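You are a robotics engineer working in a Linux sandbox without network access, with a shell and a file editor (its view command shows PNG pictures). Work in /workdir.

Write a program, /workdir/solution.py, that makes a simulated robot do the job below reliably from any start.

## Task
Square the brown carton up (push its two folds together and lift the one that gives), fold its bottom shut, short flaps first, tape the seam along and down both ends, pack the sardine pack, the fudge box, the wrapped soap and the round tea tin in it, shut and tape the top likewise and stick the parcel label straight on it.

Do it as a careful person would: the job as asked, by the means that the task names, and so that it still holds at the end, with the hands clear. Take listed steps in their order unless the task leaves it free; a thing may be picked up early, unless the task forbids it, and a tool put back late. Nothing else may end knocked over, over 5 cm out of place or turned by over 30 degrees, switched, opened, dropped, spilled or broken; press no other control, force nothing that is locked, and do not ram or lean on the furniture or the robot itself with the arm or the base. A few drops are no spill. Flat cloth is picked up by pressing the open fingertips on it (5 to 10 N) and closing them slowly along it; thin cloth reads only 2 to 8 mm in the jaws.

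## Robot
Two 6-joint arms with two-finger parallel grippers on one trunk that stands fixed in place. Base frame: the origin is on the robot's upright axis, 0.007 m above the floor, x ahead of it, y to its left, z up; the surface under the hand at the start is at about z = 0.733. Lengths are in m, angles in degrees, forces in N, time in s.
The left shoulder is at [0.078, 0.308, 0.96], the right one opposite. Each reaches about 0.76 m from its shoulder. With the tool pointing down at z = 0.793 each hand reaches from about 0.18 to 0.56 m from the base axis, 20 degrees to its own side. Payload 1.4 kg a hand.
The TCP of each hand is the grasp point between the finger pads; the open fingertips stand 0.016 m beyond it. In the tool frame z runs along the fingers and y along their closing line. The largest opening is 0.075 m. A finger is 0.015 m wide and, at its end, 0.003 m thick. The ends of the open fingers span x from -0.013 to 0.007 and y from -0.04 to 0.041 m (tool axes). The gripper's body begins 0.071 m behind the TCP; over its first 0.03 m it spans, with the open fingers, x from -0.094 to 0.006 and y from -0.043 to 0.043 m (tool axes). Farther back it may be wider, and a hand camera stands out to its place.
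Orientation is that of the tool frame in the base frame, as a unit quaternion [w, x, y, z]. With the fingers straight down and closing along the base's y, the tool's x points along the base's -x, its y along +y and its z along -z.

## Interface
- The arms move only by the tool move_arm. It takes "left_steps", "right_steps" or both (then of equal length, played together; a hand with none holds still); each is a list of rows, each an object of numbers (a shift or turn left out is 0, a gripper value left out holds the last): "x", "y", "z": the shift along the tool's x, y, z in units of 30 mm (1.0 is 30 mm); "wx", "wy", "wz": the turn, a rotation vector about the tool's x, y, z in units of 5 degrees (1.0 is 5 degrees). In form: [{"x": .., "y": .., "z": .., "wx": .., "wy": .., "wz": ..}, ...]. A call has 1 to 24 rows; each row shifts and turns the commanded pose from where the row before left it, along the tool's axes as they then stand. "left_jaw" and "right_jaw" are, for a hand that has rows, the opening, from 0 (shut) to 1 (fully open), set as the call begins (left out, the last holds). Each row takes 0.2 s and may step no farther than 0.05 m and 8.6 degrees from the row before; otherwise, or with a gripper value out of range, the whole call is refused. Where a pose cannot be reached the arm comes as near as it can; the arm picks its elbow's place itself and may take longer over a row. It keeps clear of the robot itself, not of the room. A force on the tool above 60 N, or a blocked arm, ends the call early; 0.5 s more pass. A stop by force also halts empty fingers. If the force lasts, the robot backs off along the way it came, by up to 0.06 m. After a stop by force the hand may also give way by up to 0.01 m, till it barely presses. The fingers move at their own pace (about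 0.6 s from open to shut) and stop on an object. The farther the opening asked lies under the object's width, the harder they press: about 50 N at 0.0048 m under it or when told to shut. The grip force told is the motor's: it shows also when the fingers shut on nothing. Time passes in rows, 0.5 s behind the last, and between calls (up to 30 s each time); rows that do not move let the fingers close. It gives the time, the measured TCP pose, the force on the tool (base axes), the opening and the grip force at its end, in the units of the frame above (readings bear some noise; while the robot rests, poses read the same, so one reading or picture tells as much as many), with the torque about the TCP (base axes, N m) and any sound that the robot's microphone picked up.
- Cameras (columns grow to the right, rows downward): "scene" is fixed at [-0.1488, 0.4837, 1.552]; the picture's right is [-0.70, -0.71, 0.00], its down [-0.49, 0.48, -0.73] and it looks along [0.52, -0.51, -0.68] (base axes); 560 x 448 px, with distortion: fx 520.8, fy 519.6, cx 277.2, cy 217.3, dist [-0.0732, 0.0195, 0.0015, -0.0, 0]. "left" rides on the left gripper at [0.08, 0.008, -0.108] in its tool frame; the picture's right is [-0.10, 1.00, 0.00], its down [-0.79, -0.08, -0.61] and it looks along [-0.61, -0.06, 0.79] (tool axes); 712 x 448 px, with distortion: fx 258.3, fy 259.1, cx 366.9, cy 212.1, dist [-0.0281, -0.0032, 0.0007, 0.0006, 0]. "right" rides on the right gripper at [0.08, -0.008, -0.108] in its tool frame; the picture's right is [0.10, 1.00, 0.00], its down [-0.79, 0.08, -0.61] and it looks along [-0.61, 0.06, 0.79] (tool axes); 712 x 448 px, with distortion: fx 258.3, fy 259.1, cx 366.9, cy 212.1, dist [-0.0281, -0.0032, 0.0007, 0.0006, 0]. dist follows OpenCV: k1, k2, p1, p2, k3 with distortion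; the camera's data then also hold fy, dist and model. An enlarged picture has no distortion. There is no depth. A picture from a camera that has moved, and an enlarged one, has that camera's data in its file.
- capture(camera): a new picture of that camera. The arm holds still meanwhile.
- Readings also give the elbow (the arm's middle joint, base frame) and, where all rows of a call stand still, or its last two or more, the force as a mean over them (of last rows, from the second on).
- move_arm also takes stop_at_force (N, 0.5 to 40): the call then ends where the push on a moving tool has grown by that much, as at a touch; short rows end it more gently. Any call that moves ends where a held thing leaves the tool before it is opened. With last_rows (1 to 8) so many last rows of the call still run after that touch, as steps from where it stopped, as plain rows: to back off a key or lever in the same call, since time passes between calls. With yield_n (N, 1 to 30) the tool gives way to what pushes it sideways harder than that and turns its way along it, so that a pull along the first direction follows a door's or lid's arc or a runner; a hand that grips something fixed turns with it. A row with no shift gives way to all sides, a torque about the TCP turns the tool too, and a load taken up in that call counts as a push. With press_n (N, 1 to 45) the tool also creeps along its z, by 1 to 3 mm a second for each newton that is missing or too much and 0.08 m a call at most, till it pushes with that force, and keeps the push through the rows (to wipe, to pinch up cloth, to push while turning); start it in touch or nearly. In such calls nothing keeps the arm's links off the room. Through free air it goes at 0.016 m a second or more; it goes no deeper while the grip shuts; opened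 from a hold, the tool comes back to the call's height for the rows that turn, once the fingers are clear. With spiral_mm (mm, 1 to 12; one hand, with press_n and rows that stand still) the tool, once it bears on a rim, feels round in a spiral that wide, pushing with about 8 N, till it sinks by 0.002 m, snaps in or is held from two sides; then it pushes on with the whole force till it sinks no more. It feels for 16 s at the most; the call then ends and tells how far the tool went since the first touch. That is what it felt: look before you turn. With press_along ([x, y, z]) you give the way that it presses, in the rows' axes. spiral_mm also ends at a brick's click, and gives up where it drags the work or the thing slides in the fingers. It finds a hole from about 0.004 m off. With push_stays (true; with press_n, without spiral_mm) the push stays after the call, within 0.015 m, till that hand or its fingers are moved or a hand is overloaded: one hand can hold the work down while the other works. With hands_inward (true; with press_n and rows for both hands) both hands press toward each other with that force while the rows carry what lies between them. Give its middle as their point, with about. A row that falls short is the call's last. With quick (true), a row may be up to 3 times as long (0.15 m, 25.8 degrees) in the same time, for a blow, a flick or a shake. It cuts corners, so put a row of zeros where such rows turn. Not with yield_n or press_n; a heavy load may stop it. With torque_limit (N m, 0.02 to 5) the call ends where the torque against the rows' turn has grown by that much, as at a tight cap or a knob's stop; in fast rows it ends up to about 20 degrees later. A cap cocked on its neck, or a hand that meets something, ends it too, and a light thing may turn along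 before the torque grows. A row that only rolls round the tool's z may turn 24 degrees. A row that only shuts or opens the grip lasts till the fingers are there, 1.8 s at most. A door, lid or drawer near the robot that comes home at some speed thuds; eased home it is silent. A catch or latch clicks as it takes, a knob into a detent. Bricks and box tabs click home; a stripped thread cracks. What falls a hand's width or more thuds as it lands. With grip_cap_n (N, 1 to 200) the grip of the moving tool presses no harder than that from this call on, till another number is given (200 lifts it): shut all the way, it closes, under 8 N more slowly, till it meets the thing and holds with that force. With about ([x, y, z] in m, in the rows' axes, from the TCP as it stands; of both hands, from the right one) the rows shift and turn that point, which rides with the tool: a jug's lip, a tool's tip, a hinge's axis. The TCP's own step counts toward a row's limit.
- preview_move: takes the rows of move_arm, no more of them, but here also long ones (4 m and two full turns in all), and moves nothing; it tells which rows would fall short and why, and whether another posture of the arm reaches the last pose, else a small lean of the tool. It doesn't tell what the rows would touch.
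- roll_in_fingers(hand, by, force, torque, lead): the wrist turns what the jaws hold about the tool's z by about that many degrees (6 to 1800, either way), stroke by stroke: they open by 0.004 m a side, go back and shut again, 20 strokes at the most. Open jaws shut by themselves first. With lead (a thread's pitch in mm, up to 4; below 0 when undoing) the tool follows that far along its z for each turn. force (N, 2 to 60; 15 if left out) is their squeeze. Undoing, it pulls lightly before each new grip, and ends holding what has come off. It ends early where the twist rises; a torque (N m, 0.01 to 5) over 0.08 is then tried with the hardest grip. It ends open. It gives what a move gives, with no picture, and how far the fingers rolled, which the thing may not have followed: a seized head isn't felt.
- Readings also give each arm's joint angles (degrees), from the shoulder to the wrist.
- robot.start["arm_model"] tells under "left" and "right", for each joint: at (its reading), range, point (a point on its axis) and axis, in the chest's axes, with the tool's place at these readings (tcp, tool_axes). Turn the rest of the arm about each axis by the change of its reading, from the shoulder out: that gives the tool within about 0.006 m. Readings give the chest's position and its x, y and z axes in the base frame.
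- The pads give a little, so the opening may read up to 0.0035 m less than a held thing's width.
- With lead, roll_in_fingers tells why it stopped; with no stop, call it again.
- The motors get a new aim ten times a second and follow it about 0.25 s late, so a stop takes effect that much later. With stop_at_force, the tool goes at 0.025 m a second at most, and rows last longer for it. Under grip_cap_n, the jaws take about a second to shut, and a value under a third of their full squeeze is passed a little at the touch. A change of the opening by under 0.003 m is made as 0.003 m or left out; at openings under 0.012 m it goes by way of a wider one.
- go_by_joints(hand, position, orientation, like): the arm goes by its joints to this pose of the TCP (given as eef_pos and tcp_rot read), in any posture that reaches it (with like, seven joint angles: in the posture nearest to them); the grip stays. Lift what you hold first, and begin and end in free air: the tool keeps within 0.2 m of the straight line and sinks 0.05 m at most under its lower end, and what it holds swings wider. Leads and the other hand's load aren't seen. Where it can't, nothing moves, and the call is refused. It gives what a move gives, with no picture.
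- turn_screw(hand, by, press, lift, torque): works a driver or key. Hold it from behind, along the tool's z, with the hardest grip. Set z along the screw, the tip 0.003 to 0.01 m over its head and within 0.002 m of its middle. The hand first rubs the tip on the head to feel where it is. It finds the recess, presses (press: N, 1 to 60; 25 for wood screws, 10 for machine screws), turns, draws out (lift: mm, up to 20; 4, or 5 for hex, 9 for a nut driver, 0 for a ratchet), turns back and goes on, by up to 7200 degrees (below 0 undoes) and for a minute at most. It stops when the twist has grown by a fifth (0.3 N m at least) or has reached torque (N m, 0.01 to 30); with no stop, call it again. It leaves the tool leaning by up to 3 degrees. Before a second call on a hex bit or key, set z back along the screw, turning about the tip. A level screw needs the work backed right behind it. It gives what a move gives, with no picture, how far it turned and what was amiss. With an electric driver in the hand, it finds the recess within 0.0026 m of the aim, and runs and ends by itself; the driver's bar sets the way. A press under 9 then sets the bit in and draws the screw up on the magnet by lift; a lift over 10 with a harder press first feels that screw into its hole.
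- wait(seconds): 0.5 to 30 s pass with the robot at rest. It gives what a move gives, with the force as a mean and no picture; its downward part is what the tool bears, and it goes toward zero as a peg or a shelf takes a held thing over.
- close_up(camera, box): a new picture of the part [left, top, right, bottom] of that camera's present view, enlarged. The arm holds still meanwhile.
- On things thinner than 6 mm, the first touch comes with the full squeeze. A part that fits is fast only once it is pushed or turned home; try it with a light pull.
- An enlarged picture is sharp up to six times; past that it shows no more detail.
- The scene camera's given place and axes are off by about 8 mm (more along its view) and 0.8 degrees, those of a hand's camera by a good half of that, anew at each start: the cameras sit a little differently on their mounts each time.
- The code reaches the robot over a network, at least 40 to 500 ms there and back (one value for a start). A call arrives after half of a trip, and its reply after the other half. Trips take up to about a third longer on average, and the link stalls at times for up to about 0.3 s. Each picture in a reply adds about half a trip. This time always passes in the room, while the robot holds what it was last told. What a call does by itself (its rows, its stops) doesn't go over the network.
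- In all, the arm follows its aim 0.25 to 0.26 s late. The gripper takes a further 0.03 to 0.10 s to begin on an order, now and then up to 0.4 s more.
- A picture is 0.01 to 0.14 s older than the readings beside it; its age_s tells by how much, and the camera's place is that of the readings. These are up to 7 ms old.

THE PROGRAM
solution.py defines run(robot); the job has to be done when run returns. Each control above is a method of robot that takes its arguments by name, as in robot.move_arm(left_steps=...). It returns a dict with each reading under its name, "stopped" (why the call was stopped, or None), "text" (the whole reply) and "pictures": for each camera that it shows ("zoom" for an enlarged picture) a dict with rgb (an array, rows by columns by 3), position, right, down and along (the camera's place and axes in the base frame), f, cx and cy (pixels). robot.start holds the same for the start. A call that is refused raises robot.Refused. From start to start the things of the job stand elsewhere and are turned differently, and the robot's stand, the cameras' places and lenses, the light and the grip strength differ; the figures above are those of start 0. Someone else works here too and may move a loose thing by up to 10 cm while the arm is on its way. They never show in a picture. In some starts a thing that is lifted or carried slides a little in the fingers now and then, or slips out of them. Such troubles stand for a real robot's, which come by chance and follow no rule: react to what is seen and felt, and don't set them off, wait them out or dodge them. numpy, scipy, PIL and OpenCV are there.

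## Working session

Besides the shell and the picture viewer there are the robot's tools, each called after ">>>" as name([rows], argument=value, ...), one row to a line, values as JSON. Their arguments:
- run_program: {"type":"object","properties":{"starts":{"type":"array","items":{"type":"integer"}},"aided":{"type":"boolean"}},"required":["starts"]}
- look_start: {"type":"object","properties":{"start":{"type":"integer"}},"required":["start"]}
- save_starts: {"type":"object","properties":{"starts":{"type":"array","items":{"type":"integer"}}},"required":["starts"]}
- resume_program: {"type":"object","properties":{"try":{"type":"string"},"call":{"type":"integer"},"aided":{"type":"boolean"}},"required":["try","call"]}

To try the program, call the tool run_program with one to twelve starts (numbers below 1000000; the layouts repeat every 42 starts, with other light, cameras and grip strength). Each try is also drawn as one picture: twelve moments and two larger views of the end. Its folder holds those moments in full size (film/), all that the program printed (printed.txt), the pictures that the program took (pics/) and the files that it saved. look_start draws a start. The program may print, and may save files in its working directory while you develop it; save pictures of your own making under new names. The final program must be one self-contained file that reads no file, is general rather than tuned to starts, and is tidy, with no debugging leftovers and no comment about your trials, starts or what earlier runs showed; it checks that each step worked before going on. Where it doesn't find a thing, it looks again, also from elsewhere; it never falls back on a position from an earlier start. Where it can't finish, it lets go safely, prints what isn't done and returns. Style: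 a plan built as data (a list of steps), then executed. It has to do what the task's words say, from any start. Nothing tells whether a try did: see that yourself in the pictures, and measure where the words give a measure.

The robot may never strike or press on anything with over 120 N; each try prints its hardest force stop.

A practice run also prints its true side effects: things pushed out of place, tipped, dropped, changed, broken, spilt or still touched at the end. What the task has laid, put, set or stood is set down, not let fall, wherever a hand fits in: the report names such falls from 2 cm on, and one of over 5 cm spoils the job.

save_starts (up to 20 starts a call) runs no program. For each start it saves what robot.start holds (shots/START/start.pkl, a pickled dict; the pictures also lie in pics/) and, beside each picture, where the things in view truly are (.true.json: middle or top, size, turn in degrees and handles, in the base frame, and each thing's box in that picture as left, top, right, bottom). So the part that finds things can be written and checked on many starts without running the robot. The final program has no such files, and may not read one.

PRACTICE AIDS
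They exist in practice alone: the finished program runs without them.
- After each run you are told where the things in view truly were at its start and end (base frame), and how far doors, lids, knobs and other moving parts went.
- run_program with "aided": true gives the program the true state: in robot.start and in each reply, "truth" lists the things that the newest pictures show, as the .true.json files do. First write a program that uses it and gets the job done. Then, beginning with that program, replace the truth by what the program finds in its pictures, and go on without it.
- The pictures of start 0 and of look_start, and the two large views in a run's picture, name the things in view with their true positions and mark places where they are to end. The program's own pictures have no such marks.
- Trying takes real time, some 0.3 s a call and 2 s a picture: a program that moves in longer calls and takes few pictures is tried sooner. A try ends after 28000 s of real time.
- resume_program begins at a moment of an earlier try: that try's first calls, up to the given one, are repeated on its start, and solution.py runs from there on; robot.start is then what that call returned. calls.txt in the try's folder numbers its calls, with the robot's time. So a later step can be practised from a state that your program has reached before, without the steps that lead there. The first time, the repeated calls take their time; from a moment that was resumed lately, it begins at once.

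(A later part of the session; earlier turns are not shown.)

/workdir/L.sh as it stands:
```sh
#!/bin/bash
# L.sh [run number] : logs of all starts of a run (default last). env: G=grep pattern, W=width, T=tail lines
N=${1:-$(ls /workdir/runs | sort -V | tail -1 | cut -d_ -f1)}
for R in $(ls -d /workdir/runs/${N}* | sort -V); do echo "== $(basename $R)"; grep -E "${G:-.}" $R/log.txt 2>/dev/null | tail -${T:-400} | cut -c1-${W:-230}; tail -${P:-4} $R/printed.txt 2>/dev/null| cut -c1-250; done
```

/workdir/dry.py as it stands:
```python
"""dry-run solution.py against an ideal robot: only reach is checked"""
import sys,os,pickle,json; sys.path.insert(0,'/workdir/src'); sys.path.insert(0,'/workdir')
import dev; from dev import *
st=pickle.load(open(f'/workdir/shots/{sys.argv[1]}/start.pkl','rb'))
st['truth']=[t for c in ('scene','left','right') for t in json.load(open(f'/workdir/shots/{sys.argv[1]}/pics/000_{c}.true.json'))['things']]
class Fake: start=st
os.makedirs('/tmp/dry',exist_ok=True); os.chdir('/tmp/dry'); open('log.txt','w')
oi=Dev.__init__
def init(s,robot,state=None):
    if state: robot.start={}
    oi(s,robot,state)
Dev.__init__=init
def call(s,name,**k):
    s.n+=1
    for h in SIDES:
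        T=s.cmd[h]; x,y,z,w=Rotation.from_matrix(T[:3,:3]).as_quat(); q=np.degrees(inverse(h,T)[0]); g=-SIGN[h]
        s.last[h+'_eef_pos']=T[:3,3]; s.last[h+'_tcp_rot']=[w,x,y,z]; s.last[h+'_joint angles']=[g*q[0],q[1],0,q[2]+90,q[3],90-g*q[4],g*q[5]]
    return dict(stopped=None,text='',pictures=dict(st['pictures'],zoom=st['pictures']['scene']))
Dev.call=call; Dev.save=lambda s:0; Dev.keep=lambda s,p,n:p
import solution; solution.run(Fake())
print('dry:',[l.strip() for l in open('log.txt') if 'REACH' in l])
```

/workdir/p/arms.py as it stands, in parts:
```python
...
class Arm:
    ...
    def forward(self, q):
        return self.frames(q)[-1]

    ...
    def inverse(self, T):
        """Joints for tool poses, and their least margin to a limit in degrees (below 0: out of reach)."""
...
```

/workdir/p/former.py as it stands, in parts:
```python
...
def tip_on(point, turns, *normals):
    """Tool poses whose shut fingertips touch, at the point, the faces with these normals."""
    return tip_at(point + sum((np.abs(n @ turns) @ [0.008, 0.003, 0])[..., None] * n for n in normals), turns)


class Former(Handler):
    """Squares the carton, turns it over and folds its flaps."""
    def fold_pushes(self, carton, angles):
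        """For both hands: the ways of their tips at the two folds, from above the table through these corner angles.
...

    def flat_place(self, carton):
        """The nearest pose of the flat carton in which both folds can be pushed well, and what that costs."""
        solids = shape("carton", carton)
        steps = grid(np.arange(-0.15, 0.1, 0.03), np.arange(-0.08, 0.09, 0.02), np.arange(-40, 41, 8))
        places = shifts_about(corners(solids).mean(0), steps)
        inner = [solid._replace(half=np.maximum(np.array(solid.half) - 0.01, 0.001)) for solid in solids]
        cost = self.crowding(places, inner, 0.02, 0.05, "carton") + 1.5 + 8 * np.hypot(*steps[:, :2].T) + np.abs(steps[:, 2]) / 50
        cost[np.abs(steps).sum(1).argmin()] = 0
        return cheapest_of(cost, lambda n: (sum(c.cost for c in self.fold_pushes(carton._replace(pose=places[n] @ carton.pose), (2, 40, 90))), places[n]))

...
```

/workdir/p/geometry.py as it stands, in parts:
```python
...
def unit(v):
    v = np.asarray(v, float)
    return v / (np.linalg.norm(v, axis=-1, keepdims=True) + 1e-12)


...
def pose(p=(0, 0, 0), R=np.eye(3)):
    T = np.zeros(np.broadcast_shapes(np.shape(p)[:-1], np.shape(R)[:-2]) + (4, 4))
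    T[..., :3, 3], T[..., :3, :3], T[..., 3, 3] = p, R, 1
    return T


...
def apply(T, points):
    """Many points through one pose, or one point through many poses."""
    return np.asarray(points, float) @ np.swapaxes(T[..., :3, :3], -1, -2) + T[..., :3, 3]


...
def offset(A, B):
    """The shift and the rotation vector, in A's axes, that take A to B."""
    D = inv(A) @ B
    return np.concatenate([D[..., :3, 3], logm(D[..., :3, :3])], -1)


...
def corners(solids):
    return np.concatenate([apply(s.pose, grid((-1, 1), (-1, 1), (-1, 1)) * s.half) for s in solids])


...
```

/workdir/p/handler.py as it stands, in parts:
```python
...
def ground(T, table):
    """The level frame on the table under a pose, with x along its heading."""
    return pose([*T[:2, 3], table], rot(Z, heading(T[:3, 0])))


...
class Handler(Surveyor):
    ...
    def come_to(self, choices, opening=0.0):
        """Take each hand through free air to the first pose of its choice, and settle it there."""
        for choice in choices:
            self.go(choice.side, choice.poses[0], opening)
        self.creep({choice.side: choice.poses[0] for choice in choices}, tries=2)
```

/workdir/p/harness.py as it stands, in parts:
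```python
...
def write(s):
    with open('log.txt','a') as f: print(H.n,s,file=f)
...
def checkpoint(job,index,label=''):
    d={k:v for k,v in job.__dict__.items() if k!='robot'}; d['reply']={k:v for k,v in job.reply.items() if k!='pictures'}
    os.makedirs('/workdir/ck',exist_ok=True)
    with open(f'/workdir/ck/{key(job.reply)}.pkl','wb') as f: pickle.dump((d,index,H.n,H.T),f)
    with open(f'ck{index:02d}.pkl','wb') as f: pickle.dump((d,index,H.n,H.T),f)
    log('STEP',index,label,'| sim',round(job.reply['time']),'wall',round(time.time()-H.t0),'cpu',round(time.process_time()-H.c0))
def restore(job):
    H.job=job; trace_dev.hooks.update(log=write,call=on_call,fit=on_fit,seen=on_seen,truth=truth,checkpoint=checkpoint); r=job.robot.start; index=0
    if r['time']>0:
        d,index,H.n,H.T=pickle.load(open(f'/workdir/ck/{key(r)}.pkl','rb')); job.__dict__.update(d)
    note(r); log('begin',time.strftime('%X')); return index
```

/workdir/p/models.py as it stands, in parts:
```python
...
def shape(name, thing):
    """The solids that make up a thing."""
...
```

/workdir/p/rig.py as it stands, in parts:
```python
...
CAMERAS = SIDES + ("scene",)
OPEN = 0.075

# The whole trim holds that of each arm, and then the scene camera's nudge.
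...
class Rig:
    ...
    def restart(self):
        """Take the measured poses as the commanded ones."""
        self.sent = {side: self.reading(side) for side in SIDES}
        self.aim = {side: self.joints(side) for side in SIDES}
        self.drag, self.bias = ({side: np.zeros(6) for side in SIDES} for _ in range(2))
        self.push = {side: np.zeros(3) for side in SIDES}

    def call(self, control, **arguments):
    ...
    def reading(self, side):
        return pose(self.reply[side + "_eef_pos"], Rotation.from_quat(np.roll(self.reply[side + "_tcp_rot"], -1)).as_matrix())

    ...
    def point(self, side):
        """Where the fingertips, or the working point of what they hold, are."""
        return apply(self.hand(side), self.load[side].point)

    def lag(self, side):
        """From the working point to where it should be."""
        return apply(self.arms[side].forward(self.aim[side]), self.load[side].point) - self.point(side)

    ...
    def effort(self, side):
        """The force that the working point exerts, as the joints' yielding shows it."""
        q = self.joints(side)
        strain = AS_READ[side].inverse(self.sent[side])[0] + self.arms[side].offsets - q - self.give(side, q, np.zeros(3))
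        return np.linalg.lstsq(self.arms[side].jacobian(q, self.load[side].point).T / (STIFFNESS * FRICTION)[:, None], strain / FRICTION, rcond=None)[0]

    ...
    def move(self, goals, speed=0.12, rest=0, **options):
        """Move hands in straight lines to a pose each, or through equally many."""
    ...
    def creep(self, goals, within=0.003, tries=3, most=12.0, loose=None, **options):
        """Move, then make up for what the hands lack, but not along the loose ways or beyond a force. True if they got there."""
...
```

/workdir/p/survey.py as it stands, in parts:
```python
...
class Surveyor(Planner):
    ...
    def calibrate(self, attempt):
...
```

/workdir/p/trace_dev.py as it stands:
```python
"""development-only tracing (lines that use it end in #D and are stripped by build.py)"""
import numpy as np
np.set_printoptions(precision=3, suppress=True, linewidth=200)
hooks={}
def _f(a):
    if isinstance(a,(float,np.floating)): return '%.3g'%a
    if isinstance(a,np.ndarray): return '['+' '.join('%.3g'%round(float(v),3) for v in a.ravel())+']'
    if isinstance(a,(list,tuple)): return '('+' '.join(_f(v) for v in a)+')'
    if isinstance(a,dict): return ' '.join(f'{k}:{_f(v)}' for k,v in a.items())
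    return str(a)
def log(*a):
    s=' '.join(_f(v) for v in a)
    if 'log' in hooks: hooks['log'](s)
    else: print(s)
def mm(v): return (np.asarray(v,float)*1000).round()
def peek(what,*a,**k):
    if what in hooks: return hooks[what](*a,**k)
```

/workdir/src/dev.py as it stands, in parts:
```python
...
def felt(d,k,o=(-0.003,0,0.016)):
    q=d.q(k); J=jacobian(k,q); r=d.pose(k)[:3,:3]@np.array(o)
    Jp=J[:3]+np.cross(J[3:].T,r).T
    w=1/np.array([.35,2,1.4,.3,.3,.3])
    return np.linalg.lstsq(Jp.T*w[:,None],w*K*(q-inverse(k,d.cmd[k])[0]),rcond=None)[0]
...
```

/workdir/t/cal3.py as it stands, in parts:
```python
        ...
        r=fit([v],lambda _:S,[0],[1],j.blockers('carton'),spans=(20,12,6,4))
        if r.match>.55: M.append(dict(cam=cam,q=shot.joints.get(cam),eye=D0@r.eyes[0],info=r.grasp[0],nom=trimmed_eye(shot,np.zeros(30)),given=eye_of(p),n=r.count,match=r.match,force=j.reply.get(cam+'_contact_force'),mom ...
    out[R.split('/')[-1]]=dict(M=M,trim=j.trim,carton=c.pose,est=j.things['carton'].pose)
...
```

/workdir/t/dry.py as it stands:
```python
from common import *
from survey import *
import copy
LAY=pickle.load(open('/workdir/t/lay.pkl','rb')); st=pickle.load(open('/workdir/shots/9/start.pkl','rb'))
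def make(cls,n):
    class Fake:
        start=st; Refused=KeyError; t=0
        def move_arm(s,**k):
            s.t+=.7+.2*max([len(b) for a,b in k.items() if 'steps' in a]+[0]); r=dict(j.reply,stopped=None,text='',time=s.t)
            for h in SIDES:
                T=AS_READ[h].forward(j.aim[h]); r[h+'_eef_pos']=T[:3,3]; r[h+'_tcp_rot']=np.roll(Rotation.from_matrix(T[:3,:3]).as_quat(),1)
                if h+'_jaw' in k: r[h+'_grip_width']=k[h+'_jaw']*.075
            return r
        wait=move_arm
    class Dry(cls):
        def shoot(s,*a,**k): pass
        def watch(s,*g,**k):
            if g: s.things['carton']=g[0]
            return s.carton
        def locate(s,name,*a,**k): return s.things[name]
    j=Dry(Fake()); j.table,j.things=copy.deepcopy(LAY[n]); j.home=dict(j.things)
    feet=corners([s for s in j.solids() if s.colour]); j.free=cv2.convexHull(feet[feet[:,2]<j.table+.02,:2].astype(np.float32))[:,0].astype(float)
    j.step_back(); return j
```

View /workdir/v/a.png

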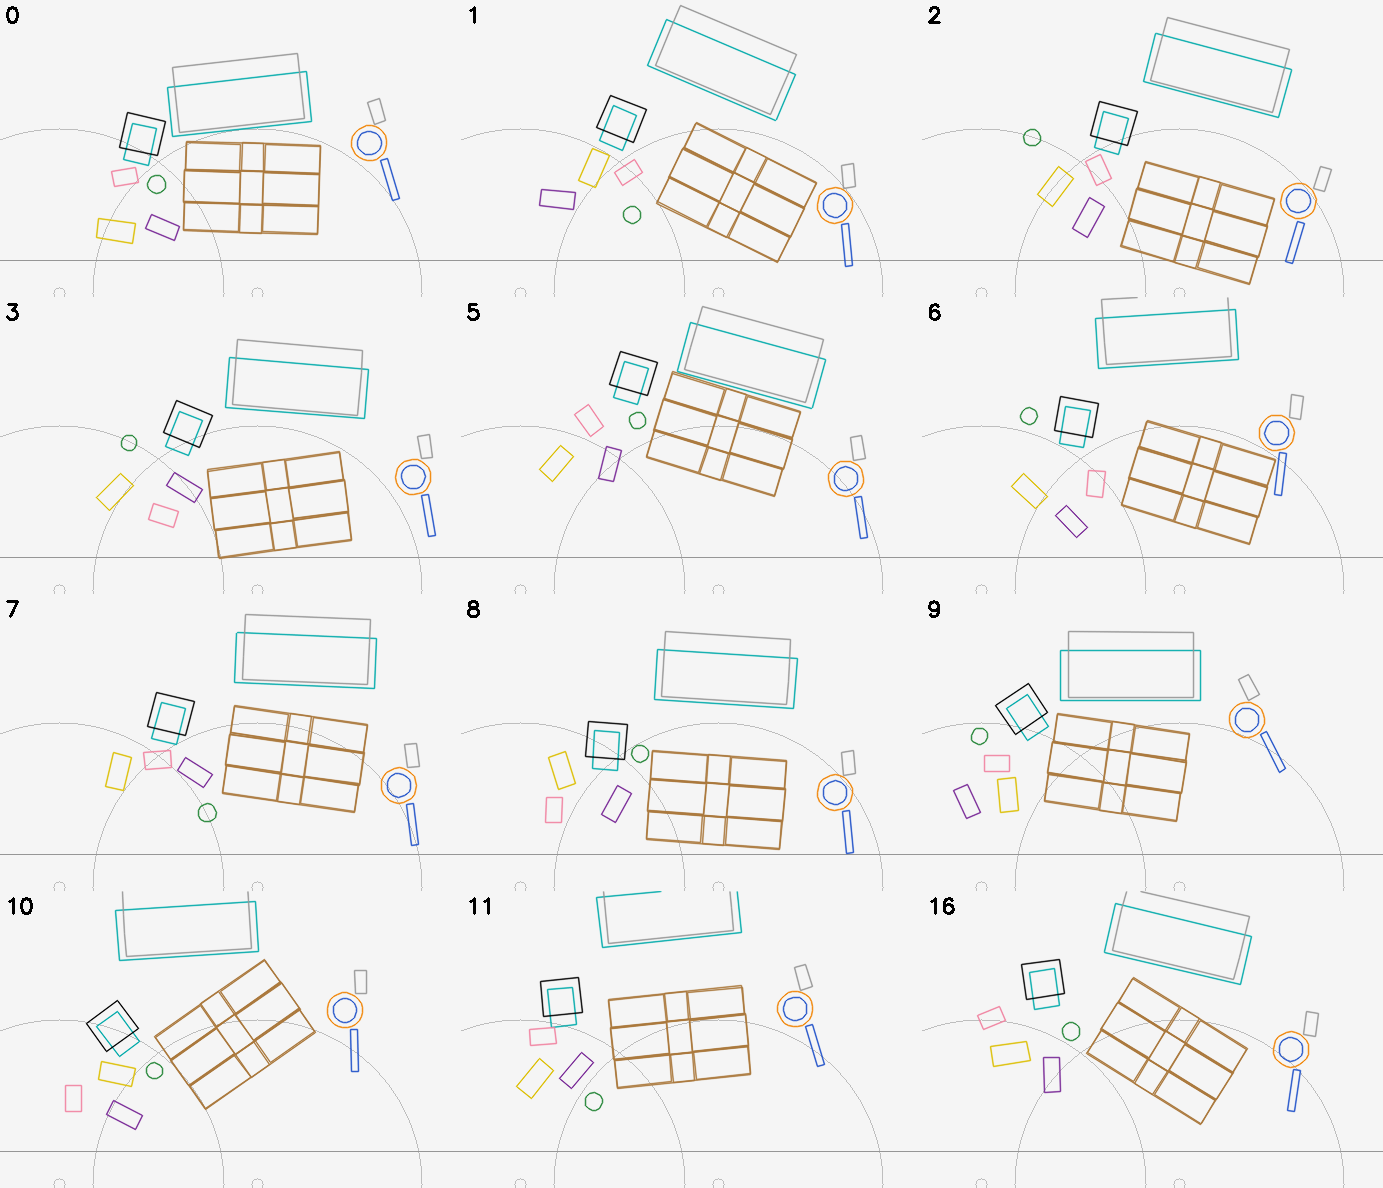

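```bash
cd /workdir && python3 - <<'E'
s=open('p/former.py').read()
i=s.index('    def flat_place')
s=s[:i]+'''    def feel_table(self, choices):
        """Ease the tips onto the table under their second poses. Gives their poses, corrected by the heights felt."""
        goals = {c.side: tip_on(np.r_[apply(c.poses[1], TIP)[:2], self.table], c.poses[1][:3, :3], Z) for c in choices}
        self.creep({side: pose(0.012 * Z) @ goal for side, goal in goals.items()}, tries=1, speed=0.07)
        self.move(goals, GENTLY, push={side: -4 * Z for side in goals})
        log("   table felt", [(mm(self.lag(side)), self.effort(side).round()) for side in goals])  #D
        return {c.side: pose(-np.clip(self.lag(c.side)[2] - 0.001, -0.008, 0.008) * Z) @ c.poses for c in choices}

    def square(self, attempt):
        """Push the flat carton's folds together, and lift the right one till the walls stand square."""
        carton = self.watch()
        lower, most = ((0.001, 20), (0.004, 28), (0.007, 32), (-0.001, 26))[attempt % 4]
        angles = (2, 12, 25, 40, 60, 75, 92)
        choices = self.fold_pushes(carton, angles)
        log("   folds", self.whys)  #D
        self.come_to(choices)
        ways = self.feel_table(choices)
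        ways["right"] = pose(-lower * Z) @ ways["right"]
        self.creep({side: way[1] for side, way in ways.items()}, 0.002, speed=GENTLY, loose={"left": Z}, push={"left": -2 * Z})
        for n, force in ((2, 4), (2, 10), (2, 0.5 * most + 5), (2, most), (3, most), (4, 0.75 * most), (5, 12), (6, 9), (7, 8), (8, 7)):
            along = unit(apply(ways["left"][n], TIP) - apply(ways["right"][n], TIP))
            level = unit(along * [1, 1, 0])
            push = {"left": -0.85 * force * (along @ level) * level - (3 + 0.2 * force) * Z, "right": force * along}
            self.creep({side: way[n] for side, way in ways.items()}, tries=1, speed=0.07 if n > 2 else GENTLY, rest=n == 2,
                       loose={"left": [level, Z], "right": along}, push=push)
            self.shoot("scene", corners(shape("carton", carton)))  #D
            peek("truth", (n, force, [(mm(apply(inv(ground(carton.pose, self.table)), self.point(k))), self.effort(k).round()) for k in SIDES]))  #D
'''
open('p/former.py','w').write(s)
s=open('p/rig.py').read()
s=s.replace('OPEN = 0.075\n','OPEN, GENTLY = 0.075, 0.025\n')
open('p/rig.py','w').write(s)
E
cat > solution.py <<'E'
import os; os.environ['OPENBLAS_NUM_THREADS']='1'
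import sys; sys.path.insert(0,'/workdir/p')
from former import *
import harness
def run(robot):
    j=Former(robot); i=harness.restore(j)
    try:
        if i<1: j.calibrate(0); harness.checkpoint(j,1)
        j.square(0); harness.checkpoint(j,3)
    except Failed as e: log('FAILED',e)
E
cd t && python3 -c "
from dry import *
from former import *
j=make(Former,2); j.square(0)"
```

```text
   folds (((left 0.17 margin 31 lack [0 0.1 0 0 0 0 0 0 0 0] q [-46 53 -13 28 -28 -40]) [5 35 -90 0]) ((right 1.8 margin 6 lack [0 0.3 0.2 0 0 0 0 0 0.1 0.2] q [-69 38 9 56 22 -31]) [-25 25 90 0]))
   table felt (([0 0 0] [0 -2 -7]) ([-0 0 0] [1 0 -7]))
```

>>> run_program(starts=[2,3,9,16], aided=true)

```text
start 2: the program ran to its end; ended at 135 s after 76 calls; force stops 0; side effects: none; picture: runs/048_start2/film.png
truly, at the start (base frame, m): brown carton middle [0.299, -0.274, 0.742], turned -106.0 degrees; sardine pack middle [0.385, 0.076, 0.753], turned 143.0 degrees; brown carton inside top [0.256, -0.262, 0.829], turned -106.0 degrees; fudge box middle [0.291, -0.024, 0.759], turned -29.0 degrees; wrapped soap middle [0.435, -0.055, 0.754], turned -154.0 degrees; round tea tin middle [0.533, 0.146, 0.761], turned 78.0 degrees; parcel label middle [0.547, -0.093, 0.816], turned -105.0 degrees; brown carton front top flap middle [0.389, -0.3, 0.742], turned to 0.0 degrees (shut 90.0, open 0.0); brown carton left wall middle [0.309, -0.24, 0.749], turned to 2.0 degrees (shut 90.0, open 0.0); brown carton left top flap middle [0.395, -0.265, 0.749], turned to 0.0 degrees (shut 90.0, open 0.0); brown carton back wall middle [0.252, -0.437, 0.752], turned to 178.0 degrees (shut 90.0, open 0.0); brown carton back top flap middle [0.342, -0.463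, 0.752], turned to 0.0 degrees (shut 90.0, open 0.0); brown carton front bottom flap middle [0.209, -0.248, 0.742], turned to 0.0 degrees (shut 90.0, open 0.0); brown carton left bottom flap middle [0.222, -0.215, 0.749], turned to 0.0 degrees (shut 90.0, open 0.0); brown carton back bottom flap middle [0.161, -0.411, 0.752], turned to 0.0 degrees (shut 90.0, open 0.0); blue tape gun middle [0.307, -0.659, 0.77], turned -17.0 degrees
truly, at the end (base frame, m): brown carton middle [0.255, -0.333, 0.742], turned -98.0 degrees; sardine pack middle [0.385, 0.076, 0.753], turned 143.0 degrees; brown carton inside top [0.21, -0.327, 0.829], turned -98.0 degrees; fudge box middle [0.291, -0.024, 0.759], turned -29.0 degrees; wrapped soap middle [0.435, -0.055, 0.754], turned -154.0 degrees; round tea tin middle [0.533, 0.146, 0.761], turned 78.0 degrees; parcel label middle [0.547, -0.093, 0.816], turned -105.0 degrees; brown carton left wall middle [0.26, -0.299, 0.749], turned to 2.0 degrees (shut 90.0, open 0.0); brown carton left top flap middle [0.349, -0.311, 0.749], turned to 0.1 degrees (shut 90.0, open 0.0); brown carton front top flap middle [0.347, -0.347, 0.742], turned to -0.0 degrees (shut 90.0, open 0.0); brown carton left bottom flap middle [0.171, -0.286, 0.749], turned to 0.1 degrees (shut 90.0, open 0.0); brown carton front bottom flap middle [0.162, -0.32, 0.742], turned to 0.1 degrees (shut 90.0, open 0.0); brown carton back wall middle [0.231, -0.502, 0.752], turned to 178.0 degrees (shut 90.0, open 0.0); brown carton back top flap middle [0.323, -0.515, 0.752], turned to 0.1 degrees (shut 90.0, open 0.0); brown carton back bottom flap middle [0.138, -0.488, 0.752], turned to 0.0 degrees (shut 90.0, open 0.0); label feeder middle [0.573, -0.099, 0.778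], turned -105.0 degrees
truly, parts that move: brown carton front top flap turns from 90 (shut) to 0 (open) degrees: 0 at the start, 0 to 0 on the way, -0 at the end; brown carton left wall turns from 90 (shut) to 0 (open) degrees: 2 at the start, 2 to 2 on the way, 2 at the end; brown carton left top flap turns from 90 (shut) to 0 (open) degrees: 0 at the start, 0 to 0.1 on the way, 0.1 at the end; brown carton back wall turns from 90 (shut) to 0 (open) degrees: 178 at the start, 178 to 178 on the way, 178 at the end; brown carton back top flap turns from 90 (shut) to 0 (open) degrees: 0 at the start, 0 to 0.1 on the way, 0.1 at the end; brown carton front bottom flap turns from 90 (shut) to 0 (open) degrees: 0 at the start, 0 to 0.1 on the way, 0.1 at the end; brown carton left bottom flap turns from 90 (shut) to 0 (open) degrees: 0 at the start, 0 to 0.1 on the way, 0.1 at the end; brown carton back bottom flap turns from 90 (shut) to 0 (open) degrees: 0 at the start, 0 to 0 on the way, 0 at the end

start 3: the program ran to its end; ended at 138 s after 79 calls; force stops 0; side effects: gift carton is still touched; gift carton right is still touched; gift carton left is still touched; picture: runs/048_start3/film.png
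truly, at the start (base frame, m): brown carton middle [0.308, -0.283, 0.743], turned -82.0 degrees; sardine pack middle [0.36, 0.131, 0.754], turned 136.0 degrees; brown carton inside top [0.264, -0.289, 0.83], turned -82.0 degrees; fudge box middle [0.373, -0.08, 0.759], turned -121.0 degrees; wrapped soap middle [0.287, -0.016, 0.755], turned 72.0 degrees; round tea tin middle [0.508, 0.089, 0.76], turned -80.0 degrees; parcel label middle [0.537, -0.078, 0.816], turned -112.0 degrees; brown carton left bottom flap middle [0.214, -0.26, 0.75], turned to 0.0 degrees (shut 90.0, open 0.0); brown carton front bottom flap middle [0.215, -0.295, 0.743], turned to 0.0 degrees (shut 90.0, open 0.0); brown carton left wall middle [0.303, -0.248, 0.75], turned to 2.0 degrees (shut 90.0, open 0.0); brown carton back bottom flap middle [0.238, -0.464, 0.753], turned to 0.0 degrees (shut 90.0, open 0.0); brown carton left top flap middle [0.392, -0.236, 0.75], turned to 0.0 degrees (shut 90.0, open 0.0); brown carton back wall middle [0.331, -0.451, 0.753], turned to 178.0 degrees (shut 90.0, open 0.0); brown carton front top flap middle [0.401, -0.27, 0.743], turned to 0.0 degrees (shut 90.0, open 0.0); brown carton right bottom flap middle [0.247, -0.498, 0.746], turned to -0.0 degrees (shut 90.0, open 0.0); brown carton right wall middle [0.336, -0.486, 0.746], turned to 2.0 degrees (shut 90.0, open 0.0)
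truly, at the end (base frame, m): brown carton middle [0.318, -0.259, 0.807], turned -79.0 degrees; sardine pack middle [0.36, 0.131, 0.754], turned 136.0 degrees; brown carton inside top [0.265, -0.221, 0.88], turned -79.0 degrees; fudge box middle [0.373, -0.08, 0.759], turned -121.0 degrees; wrapped soap middle [0.287, -0.016, 0.755], turned 72.0 degrees; round tea tin middle [0.508, 0.089, 0.76], turned -80.0 degrees; parcel label middle [0.537, -0.078, 0.816], turned -112.0 degrees; brown carton left wall middle [0.312, -0.226, 0.794], turned to 2.0 degrees (shut 90.0, open 0.0); brown carton right bottom flap middle [0.262, -0.444, 0.92], turned to -0.0 degrees (shut 90.0, open 0.0); brown carton left top flap middle [0.4, -0.209, 0.794], turned to 0.0 degrees (shut 90.0, open 0.0); brown carton left bottom flap middle [0.224, -0.243, 0.794], turned to 0.0 degrees (shut 90.0, open 0.0); brown carton back wall middle [0.344, -0.394, 0.907], turned to 178.0 degrees (shut 90.0, open 0.0); brown carton right top flap middle [0.439, -0.41, 0.92], turned to -0.0 degrees (shut 90.0, open 0.0); brown carton back bottom flap middle [0.252, -0.412, 0.907], turned to 0.0 degrees (shut 90.0, open 0.0); brown carton front top flap middle [0.41, -0.241, 0.808], turned to -0.0 degrees (shut 90.0, open 0.0); brown carton front bottom flap middle [0.226, -0.276, 0.807], turned to 0.0 degrees (shut 90.0, open 0.0)
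truly, parts that move: brown carton left bottom flap turns from 90 (shut) to 0 (open) degrees: 0 at the start, 0 to 0 on the way, 0 at the end; brown carton front bottom flap turns from 90 (shut) to 0 (open) degrees: 0 at the start, 0 to 0 on the way, 0 at the end; brown carton left wall turns from 90 (shut) to 0 (open) degrees: 2 at the start, 2 to 2 on the way, 2 at the end; brown carton back bottom flap turns from 90 (shut) to 0 (open) degrees: 0 at the start, 0 to 0 on the way, 0 at the end; brown carton left top flap turns from 90 (shut) to 0 (open) degrees: 0 at the start, 0 to 0 on the way, 0 at the end; brown carton back wall turns from 90 (shut) to 0 (open) degrees: 178 at the start, 178 to 178 on the way, 178 at the end; brown carton front top flap turns from 90 (shut) to 0 (open) degrees: 0 at the start, 0 to 0 on the way, -0 at the end; brown carton right bottom flap turns from 90 (shut) to 0 (open) degrees: -0 at the start, -0 to -0 on the way, -0 at the end

start 9: the program ran to its end; ended at 129 s after 76 calls; force stops 0; side effects: gift carton right is still touched; gift carton back is still touched; gift carton left is still touched; picture: runs/048_start9/film.png
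truly, at the start (base frame, m): brown carton middle [0.442, -0.023, 0.742], turned -98.0 degrees; sardine pack middle [0.343, 0.222, 0.754], turned -174.0 degrees; brown carton inside top [0.398, -0.016, 0.829], turned -98.0 degrees; fudge box middle [0.32, 0.341, 0.76], turned 26.0 degrees; wrapped soap middle [0.438, 0.256, 0.755], turned -89.0 degrees; round tea tin middle [0.519, 0.308, 0.76], turned -158.0 degrees; parcel label middle [0.58, 0.167, 0.815], turned -56.0 degrees; brown carton front bottom flap middle [0.349, -0.01, 0.742], turned to 0.0 degrees (shut 90.0, open 0.0); brown carton left bottom flap middle [0.358, 0.025, 0.749], turned to 0.0 degrees (shut 90.0, open 0.0); brown carton back bottom flap middle [0.325, -0.178, 0.752], turned to 0.0 degrees (shut 90.0, open 0.0); brown carton right bottom flap middle [0.324, -0.213, 0.745], turned to -0.0 degrees (shut 90.0, open 0.0); brown carton left wall middle [0.447, 0.012, 0.749], turned to 2.0 degrees (shut 90.0, open 0.0); brown carton back wall middle [0.418, -0.191, 0.752], turned to 178.0 degrees (shut 90.0, open 0.0); brown carton right wall middle [0.413, -0.226, 0.745], turned to 2.0 degrees (shut 90.0, open 0.0); label feeder middle [0.601, 0.181, 0.778], turned -56.0 degrees; brown carton front top flap middle [0.535, -0.036, 0.742], turned to 0.0 degrees (shut 90.0, open 0.0)
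truly, at the end (base frame, m): brown carton middle [0.449, -0.017, 0.743], turned -97.0 degrees; sardine pack middle [0.343, 0.222, 0.754], turned -174.0 degrees; brown carton inside top [0.404, -0.012, 0.83], turned -97.0 degrees; fudge box middle [0.32, 0.341, 0.76], turned 26.0 degrees; wrapped soap middle [0.438, 0.256, 0.755], turned -89.0 degrees; round tea tin middle [0.519, 0.308, 0.76], turned -158.0 degrees; parcel label middle [0.58, 0.167, 0.815], turned -56.0 degrees; brown carton left wall middle [0.465, 0.116, 0.831], turned to 98.3 degrees (shut 90.0, open 0.0); brown carton left bottom flap middle [0.376, 0.127, 0.831], turned to 0.0 degrees (shut 90.0, open 0.0); brown carton right wall middle [0.435, -0.126, 0.828], turned to 98.3 degrees (shut 90.0, open 0.0); brown carton right bottom flap middle [0.346, -0.115, 0.828], turned to -0.0 degrees (shut 90.0, open 0.0); brown carton back wall middle [0.452, 0.006, 0.916], turned to 81.7 degrees (shut 90.0, open 0.0); brown carton right top flap middle [0.524, -0.137, 0.828], turned to -0.0 degrees (shut 90.0, open 0.0); brown carton front bottom flap middle [0.356, -0.005, 0.743], turned to 0.0 degrees (shut 90.0, open 0.0); brown carton left top flap middle [0.554, 0.104, 0.831], turned to 1.0 degrees (shut 90.0, open 0.0); brown carton back bottom flap middle [0.359, 0.018, 0.916], turned to 0.0 degrees (shut 90.0, open 0.0)
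truly, parts that move: brown carton front bottom flap turns from 90 (shut) to 0 (open) degrees: 0 at the start, 0 to 0 on the way, 0 at the end; brown carton left bottom flap turns from 90 (shut) to 0 (open) degrees: 0 at the start, 0 to 0 on the way, 0 at the end; brown carton back bottom flap turns from 90 (shut) to 0 (open) degrees: 0 at the start, 0 to 0 on the way, 0 at the end; brown carton right bottom flap turns from 90 (shut) to 0 (open) degrees: -0 at the start, -0 to -0 on the way, -0 at the end; brown carton left wall turns from 90 (shut) to 0 (open) degrees: 2 at the start, 2 to 98.3 on the way, 98.3 at the end; brown carton back wall turns from 90 (shut) to 0 (open) degrees: 178 at the start, 81.7 to 178 on the way, 81.7 at the end; brown carton right wall turns from 90 (shut) to 0 (open) degrees: 2 at the start, 2 to 98.3 on the way, 98.3 at the end; brown carton front top flap turns from 90 (shut) to 0 (open) degrees: 0 at the start, 0 to 0 on the way, 0 at the end

start 16: the program ran to its end; ended at 131 s after 76 calls; force stops 0; side effects: gift carton right is still touched; gift carton back is still touched; gift carton left bottom is still touched; gift carton left is still touched; picture: runs/048_start16/film.png
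truly, at the start (base frame, m): brown carton middle [0.51, -0.19, 0.737], turned -122.0 degrees; sardine pack middle [0.457, 0.212, 0.749], turned 99.0 degrees; brown carton inside top [0.472, -0.166, 0.823], turned -122.0 degrees; fudge box middle [0.393, 0.086, 0.754], turned 1.0 degrees; wrapped soap middle [0.565, 0.269, 0.749], turned -67.0 degrees; round tea tin middle [0.524, 0.028, 0.754], turned 166.0 degrees; parcel label middle [0.653, 0.109, 0.81], turned -82.0 degrees; brown carton back bottom flap middle [0.341, -0.285, 0.746], turned to 0.0 degrees (shut 90.0, open 0.0); brown carton right bottom flap middle [0.325, -0.317, 0.74], turned to -0.0 degrees (shut 90.0, open 0.0); brown carton front bottom flap middle [0.43, -0.14, 0.737], turned to 0.0 degrees (shut 90.0, open 0.0); brown carton left bottom flap middle [0.451, -0.113, 0.744], turned to 0.0 degrees (shut 90.0, open 0.0); brown carton back wall middle [0.42, -0.334, 0.746], turned to 178.0 degrees (shut 90.0, open 0.0); brown carton left wall middle [0.528, -0.16, 0.744], turned to 2.0 degrees (shut 90.0, open 0.0); brown carton back top flap middle [0.5, -0.383, 0.746], turned to 0.0 degrees (shut 90.0, open 0.0); brown carton front top flap middle [0.589, -0.239, 0.737], turned to 0.0 degrees (shut 90.0, open 0.0); brown carton left top flap middle [0.605, -0.207, 0.744], turned to 0.0 degrees (shut 90.0, open 0.0)
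truly, at the end (base frame, m): brown carton middle [0.503, -0.173, 0.738], turned -116.0 degrees; sardine pack middle [0.457, 0.212, 0.749], turned 99.0 degrees; brown carton inside top [0.463, -0.154, 0.825], turned -116.0 degrees; fudge box middle [0.393, 0.086, 0.754], turned 1.0 degrees; wrapped soap middle [0.565, 0.269, 0.749], turned -67.0 degrees; round tea tin middle [0.524, 0.028, 0.754], turned 166.0 degrees; parcel label middle [0.653, 0.109, 0.81], turned -82.0 degrees; brown carton left wall middle [0.56, -0.058, 0.826], turned to 95.0 degrees (shut 90.0, open 0.0); brown carton right wall middle [0.452, -0.277, 0.823], turned to 95.0 degrees (shut 90.0, open 0.0); brown carton left bottom flap middle [0.478, -0.021, 0.826], turned to 3.2 degrees (shut 90.0, open 0.0); brown carton right top flap middle [0.532, -0.317, 0.823], turned to -0.0 degrees (shut 90.0, open 0.0); brown carton left top flap middle [0.641, -0.098, 0.826], turned to 0.0 degrees (shut 90.0, open 0.0); brown carton back wall middle [0.509, -0.162, 0.911], turned to 85.0 degrees (shut 90.0, open 0.0); brown carton back top flap middle [0.593, -0.203, 0.911], turned to 0.0 degrees (shut 90.0, open 0.0); brown carton right bottom flap middle [0.371, -0.237, 0.823], turned to -0.0 degrees (shut 90.0, open 0.0); brown carton front bottom flap middle [0.419, -0.132, 0.738], turned to 0.1 degrees (shut 90.0, open 0.0)
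truly, parts that move: brown carton back bottom flap turns from 90 (shut) to 0 (open) degrees: 0 at the start, 0 to 0 on the way, 0 at the end; brown carton right bottom flap turns from 90 (shut) to 0 (open) degrees: -0 at the start, -0 to -0 on the way, -0 at the end; brown carton front bottom flap turns from 90 (shut) to 0 (open) degrees: 0 at the start, 0 to 0.1 on the way, 0.1 at the end; brown carton left bottom flap turns from 90 (shut) to 0 (open) degrees: 0 at the start, 0 to 3.2 on the way, 3.2 at the end; brown carton back wall turns from 90 (shut) to 0 (open) degrees: 178 at the start, 85 to 178 on the way, 85 at the end; brown carton left wall turns from 90 (shut) to 0 (open) degrees: 2 at the start, 2 to 95 on the way, 95 at the end; brown carton back top flap turns from 90 (shut) to 0 (open) degrees: 0 at the start, 0 to 0 on the way, 0 at the end; brown carton front top flap turns from 90 (shut) to 0 (open) degrees: 0 at the start, 0 to 1.1 on the way, 1.1 at the end
```

```bash
cd /workdir && G='folds|felt|TRUE|FAIL|STEP|call' W=190 ./L.sh | sed 's/ top \[.*//'
```

```text
== 048_start2
44 STEP 1  | sim 76 wall 96 cpu 26
47    folds (((left 0.1 margin 32 lack [0 0 0 0 0 0 0 0 0 0] q [-46 53 -12 28 -28 -41]) [5 35 -90 0]) ((right 2.01 margin 9 lack [0 0.3 0.1 0 0 0 0 0 0 0.3] q [-71 36 10 53 23 -21]) [-35 25 
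53    table felt (([2 -4 3] [1 -1 -6]) ([3 -1 -0] [1 1 -7]))
58     (2 4 (([133 4 -0] [0 -11 -11]) ([-283 -17 17] [2 1 1]))) TRUE [300 -272 87] yaw 74 roll 90 pitch 0 c 2
60     (2 10 (([116 -8 1] [-1 -11 -8]) ([-242 -4 16] [1 1 1]))) TRUE [298 -285 87] yaw 73 roll 90 pitch 0 c 2
62     (2 15 (([76 4 3] [-0 -1 -0]) ([-191 14 26] [2 1 0]))) TRUE [255 -309 87] yaw 81 roll 90 pitch 0 c 2
64     (2 20 (([58 -4 11] [-1 -2 -1]) ([-146 27 35] [1 2 0]))) TRUE [258 -330 91] yaw 81 roll 90 pitch 2 c 2
66     (3 20 (([53 -1 17] [-0 -1 -2]) ([-130 31 64] [1 2 -0]))) TRUE [254 -337 95] yaw 82 roll 90 pitch 3 c 2
68     (4 15 (([64 -1 12] [0 1 -1]) ([-136 20 82] [1 1 -1]))) TRUE [255 -333 87] yaw 82 roll 90 pitch 0 c 2
70     (5 12 (([72 -3 10] [1 1 -1]) ([-126 14 94] [1 2 -3]))) TRUE [255 -333 87] yaw 82 roll 90 pitch 0 c 2
72     (6 9 (([83 -5 3] [1 1 -1]) ([-103 -1 102] [3 3 -6]))) TRUE [255 -333 87] yaw 82 roll 90 pitch 0 c 2
74     (7 8 (([84 -4 1] [1 1 -1]) ([-73 -8 112] [3 3 -6]))) TRUE [255 -333 87] yaw 82 roll 90 pitch 0 c 2
76     (8 7 (([85 -4 1] [1 2 -2]) ([-36 -13 117] [3 3 -6]))) TRUE [255 -333 87] yaw 82 roll 90 pitch 0 c 2
76 STEP 3  | sim 135 wall 135 cpu 27
== 048_start3
46 STEP 1  | sim 80 wall 100 cpu 26
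49    folds (((left 0.33 margin 14 lack [0.1 0.1 0 0 0 0 0 0 0 0] q [-65 34 29 -12 -8 100]) [5 40 90 0]) ((right 1.66 margin 21 lack [0 0 0 0 0 0 0 0 0 0] q [-63 45 2 39 39 6]) [-75 40 90 0]
56    table felt (([3 -6 2] [6 -12 -16]) ([4 -1 0] [1 -1 -6]))
61     (2 4 (([130 1 1] [8 -18 -19]) ([-290 4 7] [1 3 1]))) TRUE [307 -273 88] yaw 97 roll 90 pitch 0 c 2
63     (2 10 (([129 1 2] [8 -21 -19]) ([-288 3 7] [1 9 1]))) TRUE [308 -273 89] yaw 97 roll 90 pitch 0 c 2
65     (2 15 (([123 -2 3] [6 -21 -15]) ([-290 1 9] [1 14 -0]))) TRUE [313 -277 89] yaw 97 roll 90 pitch -1 c 2
67     (2 20 (([122 -2 4] [6 -24 -15]) ([-288 -1 9] [-0 19 0]))) TRUE [313 -277 90] yaw 97 roll 90 pitch -1 c 2
69     (3 20 (([122 -2 4] [5 -23 -14]) ([-287 -2 38] [-2 20 1]))) TRUE [313 -270 98] yaw 97 roll 90 pitch -5 c 2
71     (4 15 (([123 -2 3] [4 -17 -13]) ([-282 -1 76] [-1 16 -2]))) TRUE [312 -261 108] yaw 97 roll 90 pitch -10 c 2
73     (5 12 (([123 -2 3] [3 -15 -12]) ([-273 -3 115] [-1 15 -4]))) TRUE [311 -250 118] yaw 97 roll 90 pitch -16 c 2
75     (6 9 (([124 -2 2] [3 -12 -11]) ([-254 -6 166] [-0 16 -8]))) TRUE [309 -234 129] yaw 98 roll 90 pitch -23 c 2
77     (7 8 (([124 -2 2] [3 -11 -11]) ([-239 -9 196] [2 18 -12]))) TRUE [308 -223 135] yaw 98 roll 90 pitch -28 c 2
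79     (8 7 (([124 -2 2] [3 -11 -10]) ([-222 -24 223] [1 19 -15]))) TRUE [309 -213 139] yaw 101 roll 90 pitch -33 c 2
79 STEP 3  | sim 138 wall 147 cpu 27
== 048_start9
44 STEP 1  | sim 77 wall 97 cpu 25
47    folds (((left 1.1 margin 27 lack [0 0.2 0.2 0.2 0.2 0.2 0.2 0.2 0.2 0] q [-10 35 25 10 -35 -33]) [25 40 -90 33]) ((right 0.05 margin 21 lack [0 0 0 0 0 0 0 0 0 0] q [-23 39 13 47 39 -1
53    table felt (([3 -3 3] [1 -2 -5]) ([-2 4 5] [0 2 -4]))
58     (2 4 (([134 36 -0] [4 -15 -13]) ([-279 11 6] [1 2 2]))) TRUE [445 -13 87] yaw 81 roll 90 pitch 0 c 2
60     (2 10 (([129 26 -0] [2 -15 -11]) ([-280 2 6] [1 10 -0]))) TRUE [452 -17 87] yaw 81 roll 90 pitch 0 c 2
62     (2 15 (([128 26 1] [-0 -19 -11]) ([-278 2 6] [1 15 -2]))) TRUE [452 -17 87] yaw 81 roll 90 pitch 0 c 2
64     (2 20 (([126 27 1] [-2 -22 -12]) ([-277 3 7] [2 21 -3]))) TRUE [452 -17 87] yaw 81 roll 90 pitch 0 c 2
66     (3 20 (([126 27 1] [-3 -22 -12]) ([-273 2 37] [1 21 -3]))) TRUE [452 -17 87] yaw 81 roll 90 pitch 0 c 12
68     (4 15 (([127 29 1] [-3 -18 -12]) ([-264 1 69] [1 16 -4]))) TRUE [451 -16 86] yaw 82 roll 90 pitch 0 c 24
70     (5 12 (([128 30 0] [-3 -15 -11]) ([-242 -0 107] [1 13 -4]))) TRUE [451 -16 86] yaw 82 roll 90 pitch 0 c 39
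72     (6 9 (([128 33 0] [-3 -12 -10]) ([-189 -2 152] [0 8 -6]))) TRUE [449 -16 87] yaw 83 roll 90 pitch 0 c 64
74     (7 8 (([129 33 0] [-3 -11 -8]) ([-141 -2 169] [1 5 -8]))) TRUE [449 -17 87] yaw 83 roll 90 pitch 0 c 81
76     (8 7 (([129 33 0] [-3 -9 -7]) ([-91 -2 170] [1 2 -10]))) TRUE [449 -17 88] yaw 83 roll 90 pitch 1 c 98
76 STEP 3  | sim 129 wall 139 cpu 26
== 048_start16
44 STEP 1  | sim 78 wall 99 cpu 26
47    folds (((left 4.49 margin 9 lack [0.2 0.8 0.8 0.8 0.8 0.8 0.8 0.8 0.8 0] q [-26 72 -46 36 -30 -47]) [45 40 -90 33]) ((right 0.06 margin 22 lack [0 0 0 0 0 0 0 0 0 0] q [-47 38 16 45 38
53    table felt (([3 -3 1] [2 -2 -7]) ([5 -3 3] [1 1 -6]))
58     (2 4 (([132 30 2] [2 -9 -10]) ([-282 3 11] [2 1 1]))) TRUE [514 -183 89] yaw 58 roll 90 pitch 0 c 2
60     (2 10 (([128 21 4] [-3 -10 -9]) ([-279 1 10] [5 8 -2]))) TRUE [512 -180 89] yaw 60 roll 90 pitch 0 c 2
62     (2 15 (([126 23 4] [-7 -12 -9]) ([-278 1 10] [8 13 -5]))) TRUE [512 -180 89] yaw 61 roll 90 pitch 0 c 2
64     (2 20 (([123 28 4] [-10 -14 -10]) ([-276 -0 9] [10 18 -6]))) TRUE [510 -178 89] yaw 61 roll 90 pitch 0 c 2
66     (3 20 (([124 30 4] [-11 -14 -10]) ([-272 4 35] [7 17 -3]))) TRUE [509 -176 89] yaw 61 roll 90 pitch 0 c 11
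68     (4 15 (([127 37 3] [-9 -11 -9]) ([-265 6 65] [6 13 -3]))) TRUE [504 -173 89] yaw 62 roll 90 pitch 0 c 21
70     (5 12 (([128 38 3] [-6 -9 -8]) ([-242 5 106] [6 9 -2]))) TRUE [504 -173 89] yaw 62 roll 90 pitch 0 c 38
72     (6 9 (([130 38 2] [-4 -7 -7]) ([-189 4 152] [5 6 -4]))) TRUE [503 -173 90] yaw 63 roll 90 pitch 0 c 62
74     (7 8 (([131 38 2] [-3 -7 -7]) ([-143 7 169] [6 3 -7]))) TRUE [503 -174 90] yaw 64 roll 90 pitch 0 c 80
76     (8 7 (([131 38 2] [-1 -7 -7]) ([-96 -27 173] [4 3 -7]))) TRUE [503 -174 90] yaw 64 roll 90 pitch 1 c 95
76 STEP 3  | sim 131 wall 142 cpu 27
```

```bash
cd /workdir && cat > solution.py <<'E'
import os; os.environ['OPENBLAS_NUM_THREADS']='1'
import sys; sys.path.insert(0,'/workdir/p')
from former import *
import harness,pickle
def run(robot):
    j=Former(robot); i=harness.restore(j); D=[]
    ch=j.fold_pushes(j.carton,(2,40)); rng=np.random.default_rng(0)
    def raw(U,tag):
        o={}
        for s in SIDES:
            P=np.array([j.sent[s],*AS_READ[s].forward(q0[s]+np.array(U)*FRICTION)]); j.sent[s]=P[-1]
            o[s+'_steps']=[dict(zip(("x","y","z","wx","wy","wz"),r)) for r in (offset(P[:-1],P[1:])/np.repeat([.03,math.radians(5)],3)).tolist()]
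        j.call('move_arm',**o); D.append((h,tag,[(AS_READ[s].inverse(j.sent[s])[0]-q0[s],AS_READ[s].inverse(j.reading(s))[0]-q0[s],q0[s],j.reply[s+'_contact_force']) for s in SIDES]))
    one=np.array([1,1,-1,1,1,1.])
    for h in (0.3,0.07):
        if h<.2:
            for c in ch: j.go(c.side,pose(h*Z)@c.poses[0],0)
        q0={s:j.aim[s]-j.arms[s].offsets for s in SIDES}
        raw([0*one],'z')
        for u in np.r_[np.arange(.4,2.1,.4),np.arange(1.6,-2.1,-.4),np.arange(-1.6,2.1,.4)]: raw([u*one],'tri')
        last=2*one
        for k in range(14):
            u=np.clip(last+rng.normal(size=6)*1.8,-4,4); raw(np.linspace(last,u,4)[1:],'rnd'); last=u
        for k in range(3):
            u=rng.normal(size=6)*2; raw(np.linspace(last,u,5)[1:],'rnd')
            raw([u/2]+[a*one for n,b in enumerate((1.5,1.3,1.15,1,.85,.7)) for a in (0,b*(-1)**n)]+[0*one],'dither'); last=0*one
        j.restart()
    pickle.dump(D,open('/workdir/t/fr.pkl','wb'))
E
```

```text
(no output)
```

>>> resume_program(try="048_start2", call=44)

```text
start 2: the program crashed; ended at 77 s after 0 calls; force stops 0; side effects: none; picture: runs/049_start2/film.png
truly, at the start (base frame, m): brown carton middle [0.299, -0.274, 0.742], turned -106.0 degrees; sardine pack middle [0.385, 0.076, 0.753], turned 143.0 degrees; brown carton inside top [0.256, -0.262, 0.829], turned -106.0 degrees; fudge box middle [0.291, -0.024, 0.759], turned -29.0 degrees; wrapped soap middle [0.435, -0.055, 0.754], turned -154.0 degrees; round tea tin middle [0.533, 0.146, 0.761], turned 78.0 degrees; parcel label middle [0.547, -0.093, 0.816], turned -105.0 degrees; brown carton front top flap middle [0.389, -0.3, 0.742], turned to 0.0 degrees (shut 90.0, open 0.0); brown carton left wall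 middle [0.309, -0.24, 0.749], turned to 2.0 degrees (shut 90.0, open 0.0); brown carton left top flap middle [0.395, -0.265, 0.749], turned to 0.0 degrees (shut 90.0, open 0.0); brown carton back wall middle [0.252, -0.437, 0.752], turned to 178.0 degrees (shut 90.0, open 0.0); brown carton back top flap middle [0.342, -0.463, 0.752], turned to 0.0 degrees (shut 90.0, open 0.0); brown carton front bottom flap middle [0.209, -0.248, 0.742], turned to 0.0 degrees (shut 90.0, open 0.0); brown carton left bottom flap middle [0.222, -0.215, 0.749], turned to 0.0 degrees (shut 90.0, open 0.0); brown carton back bottom flap middle [0.161, -0.411, 0.752], turned to 0.0 degrees (shut 90.0, open 0.0); blue tape gun middle [0.307, -0.659, 0.77], turned -17.0 degrees
truly, at the end (base frame, m): brown carton middle [0.299, -0.274, 0.742], turned -106.0 degrees; sardine pack middle [0.385, 0.076, 0.753], turned 143.0 degrees; brown carton inside top [0.256, -0.262, 0.829], turned -106.0 degrees; fudge box middle [0.291, -0.024, 0.759], turned -29.0 degrees; wrapped soap middle [0.435, -0.055, 0.754], turned -154.0 degrees; round tea tin middle [0.533, 0.146, 0.761], turned 78.0 degrees; parcel label middle [0.547, -0.093, 0.816], turned -105.0 degrees; brown carton back top flap middle [0.342, -0.463, 0.752], turned to 0.0 degrees (shut 90.0, open 0.0); brown carton back wall middle [0.252, -0.437, 0.752], turned to 178.0 degrees (shut 90.0, open 0.0); brown carton front top flap middle [0.389, -0.3, 0.742], turned to 0.0 degrees (shut 90.0, open 0.0); brown carton back bottom flap middle [0.161, -0.411, 0.752], turned to 0.0 degrees (shut 90.0, open 0.0); brown carton left top flap middle [0.395, -0.265, 0.749], turned to 0.0 degrees (shut 90.0, open 0.0); brown carton left wall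 middle [0.309, -0.24, 0.749], turned to 2.0 degrees (shut 90.0, open 0.0); brown carton front bottom flap middle [0.209, -0.248, 0.742], turned to 0.0 degrees (shut 90.0, open 0.0); brown carton left bottom flap middle [0.222, -0.215, 0.749], turned to 0.0 degrees (shut 90.0, open 0.0); blue tape gun middle [0.307, -0.659, 0.77], turned -17.0 degrees
truly, parts that move: brown carton front top flap turns from 90 (shut) to 0 (open) degrees: 0 at the start, 0 to 0 on the way, 0 at the end; brown carton left wall turns from 90 (shut) to 0 (open) degrees: 2 at the start, 2 to 2 on the way, 2 at the end; brown carton left top flap turns from 90 (shut) to 0 (open) degrees: 0 at the start, 0 to 0 on the way, 0 at the end; brown carton back wall turns from 90 (shut) to 0 (open) degrees: 178 at the start, 178 to 178 on the way, 178 at the end; brown carton back top flap turns from 90 (shut) to 0 (open) degrees: 0 at the start, 0 to 0 on the way, 0 at the end; brown carton front bottom flap turns from 90 (shut) to 0 (open) degrees: 0 at the start, 0 to 0 on the way, 0 at the end; brown carton left bottom flap turns from 90 (shut) to 0 (open) degrees: 0 at the start, 0 to 0 on the way, 0 at the end; brown carton back bottom flap turns from 90 (shut) to 0 (open) degrees: 0 at the start, 0 to 0 on the way, 0 at the end
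Traceback (most recent call last):
  File "solution.py", line 6, in run
    j=Former(robot); i=harness.restore(j); D=[]
  File "/workdir/p/survey.py", line 13, in __init__
    super().__init__(robot)
    ~~~~~~~~~~~~~~~~^^^^^^^
  File "/workdir/p/planner.py", line 57, in __init__
    super().__init__(robot)
    ~~~~~~~~~~~~~~~~^^^^^^^
  File "/workdir/p/rig.py", line 40, in __init__
    self.scene = robot.start["pictures"]["scene"]
                 ~~~~~~~~~~~~~~~~~~~~~~~^^^^^^^^^
KeyError: 'scene'
```

```bash
cd /workdir && python3 -c "
import pickle,numpy as np
np.set_printoptions(precision=2,suppress=True,linewidth=200)
D=pickle.load(open('t/fr.pkl','rb'))
for h,t,r in D:
    if h<.2 and t=='tri' or t=='dither': print(t[0],'%.2f'%np.degrees(r[0][0][1]),*[' '.join('%5.2f'%v for v in np.degrees(a[1]))+' |' for a in r])
"
```

```text
Traceback (most recent call last):
  File "<string>", line 4, in <module>
    D=pickle.load(open('t/fr.pkl','rb'))
                  ~~~~^^^^^^^^^^^^^^^^^
FileNotFoundError: [Errno 2] No such file or directory: 't/fr.pkl'
```

```bash
cd /workdir && cat >> p/harness.py <<'E'
def begin(cls,robot):
    if robot.start['time']>0: job=cls.__new__(cls); job.robot=robot
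    else: job=cls(robot)
    return job,restore(job)
E
sed -i 's/j=Former(robot); i=harness.restore(j)/j,i=harness.begin(Former,robot)/' solution.py
```

```text
(no output)
```

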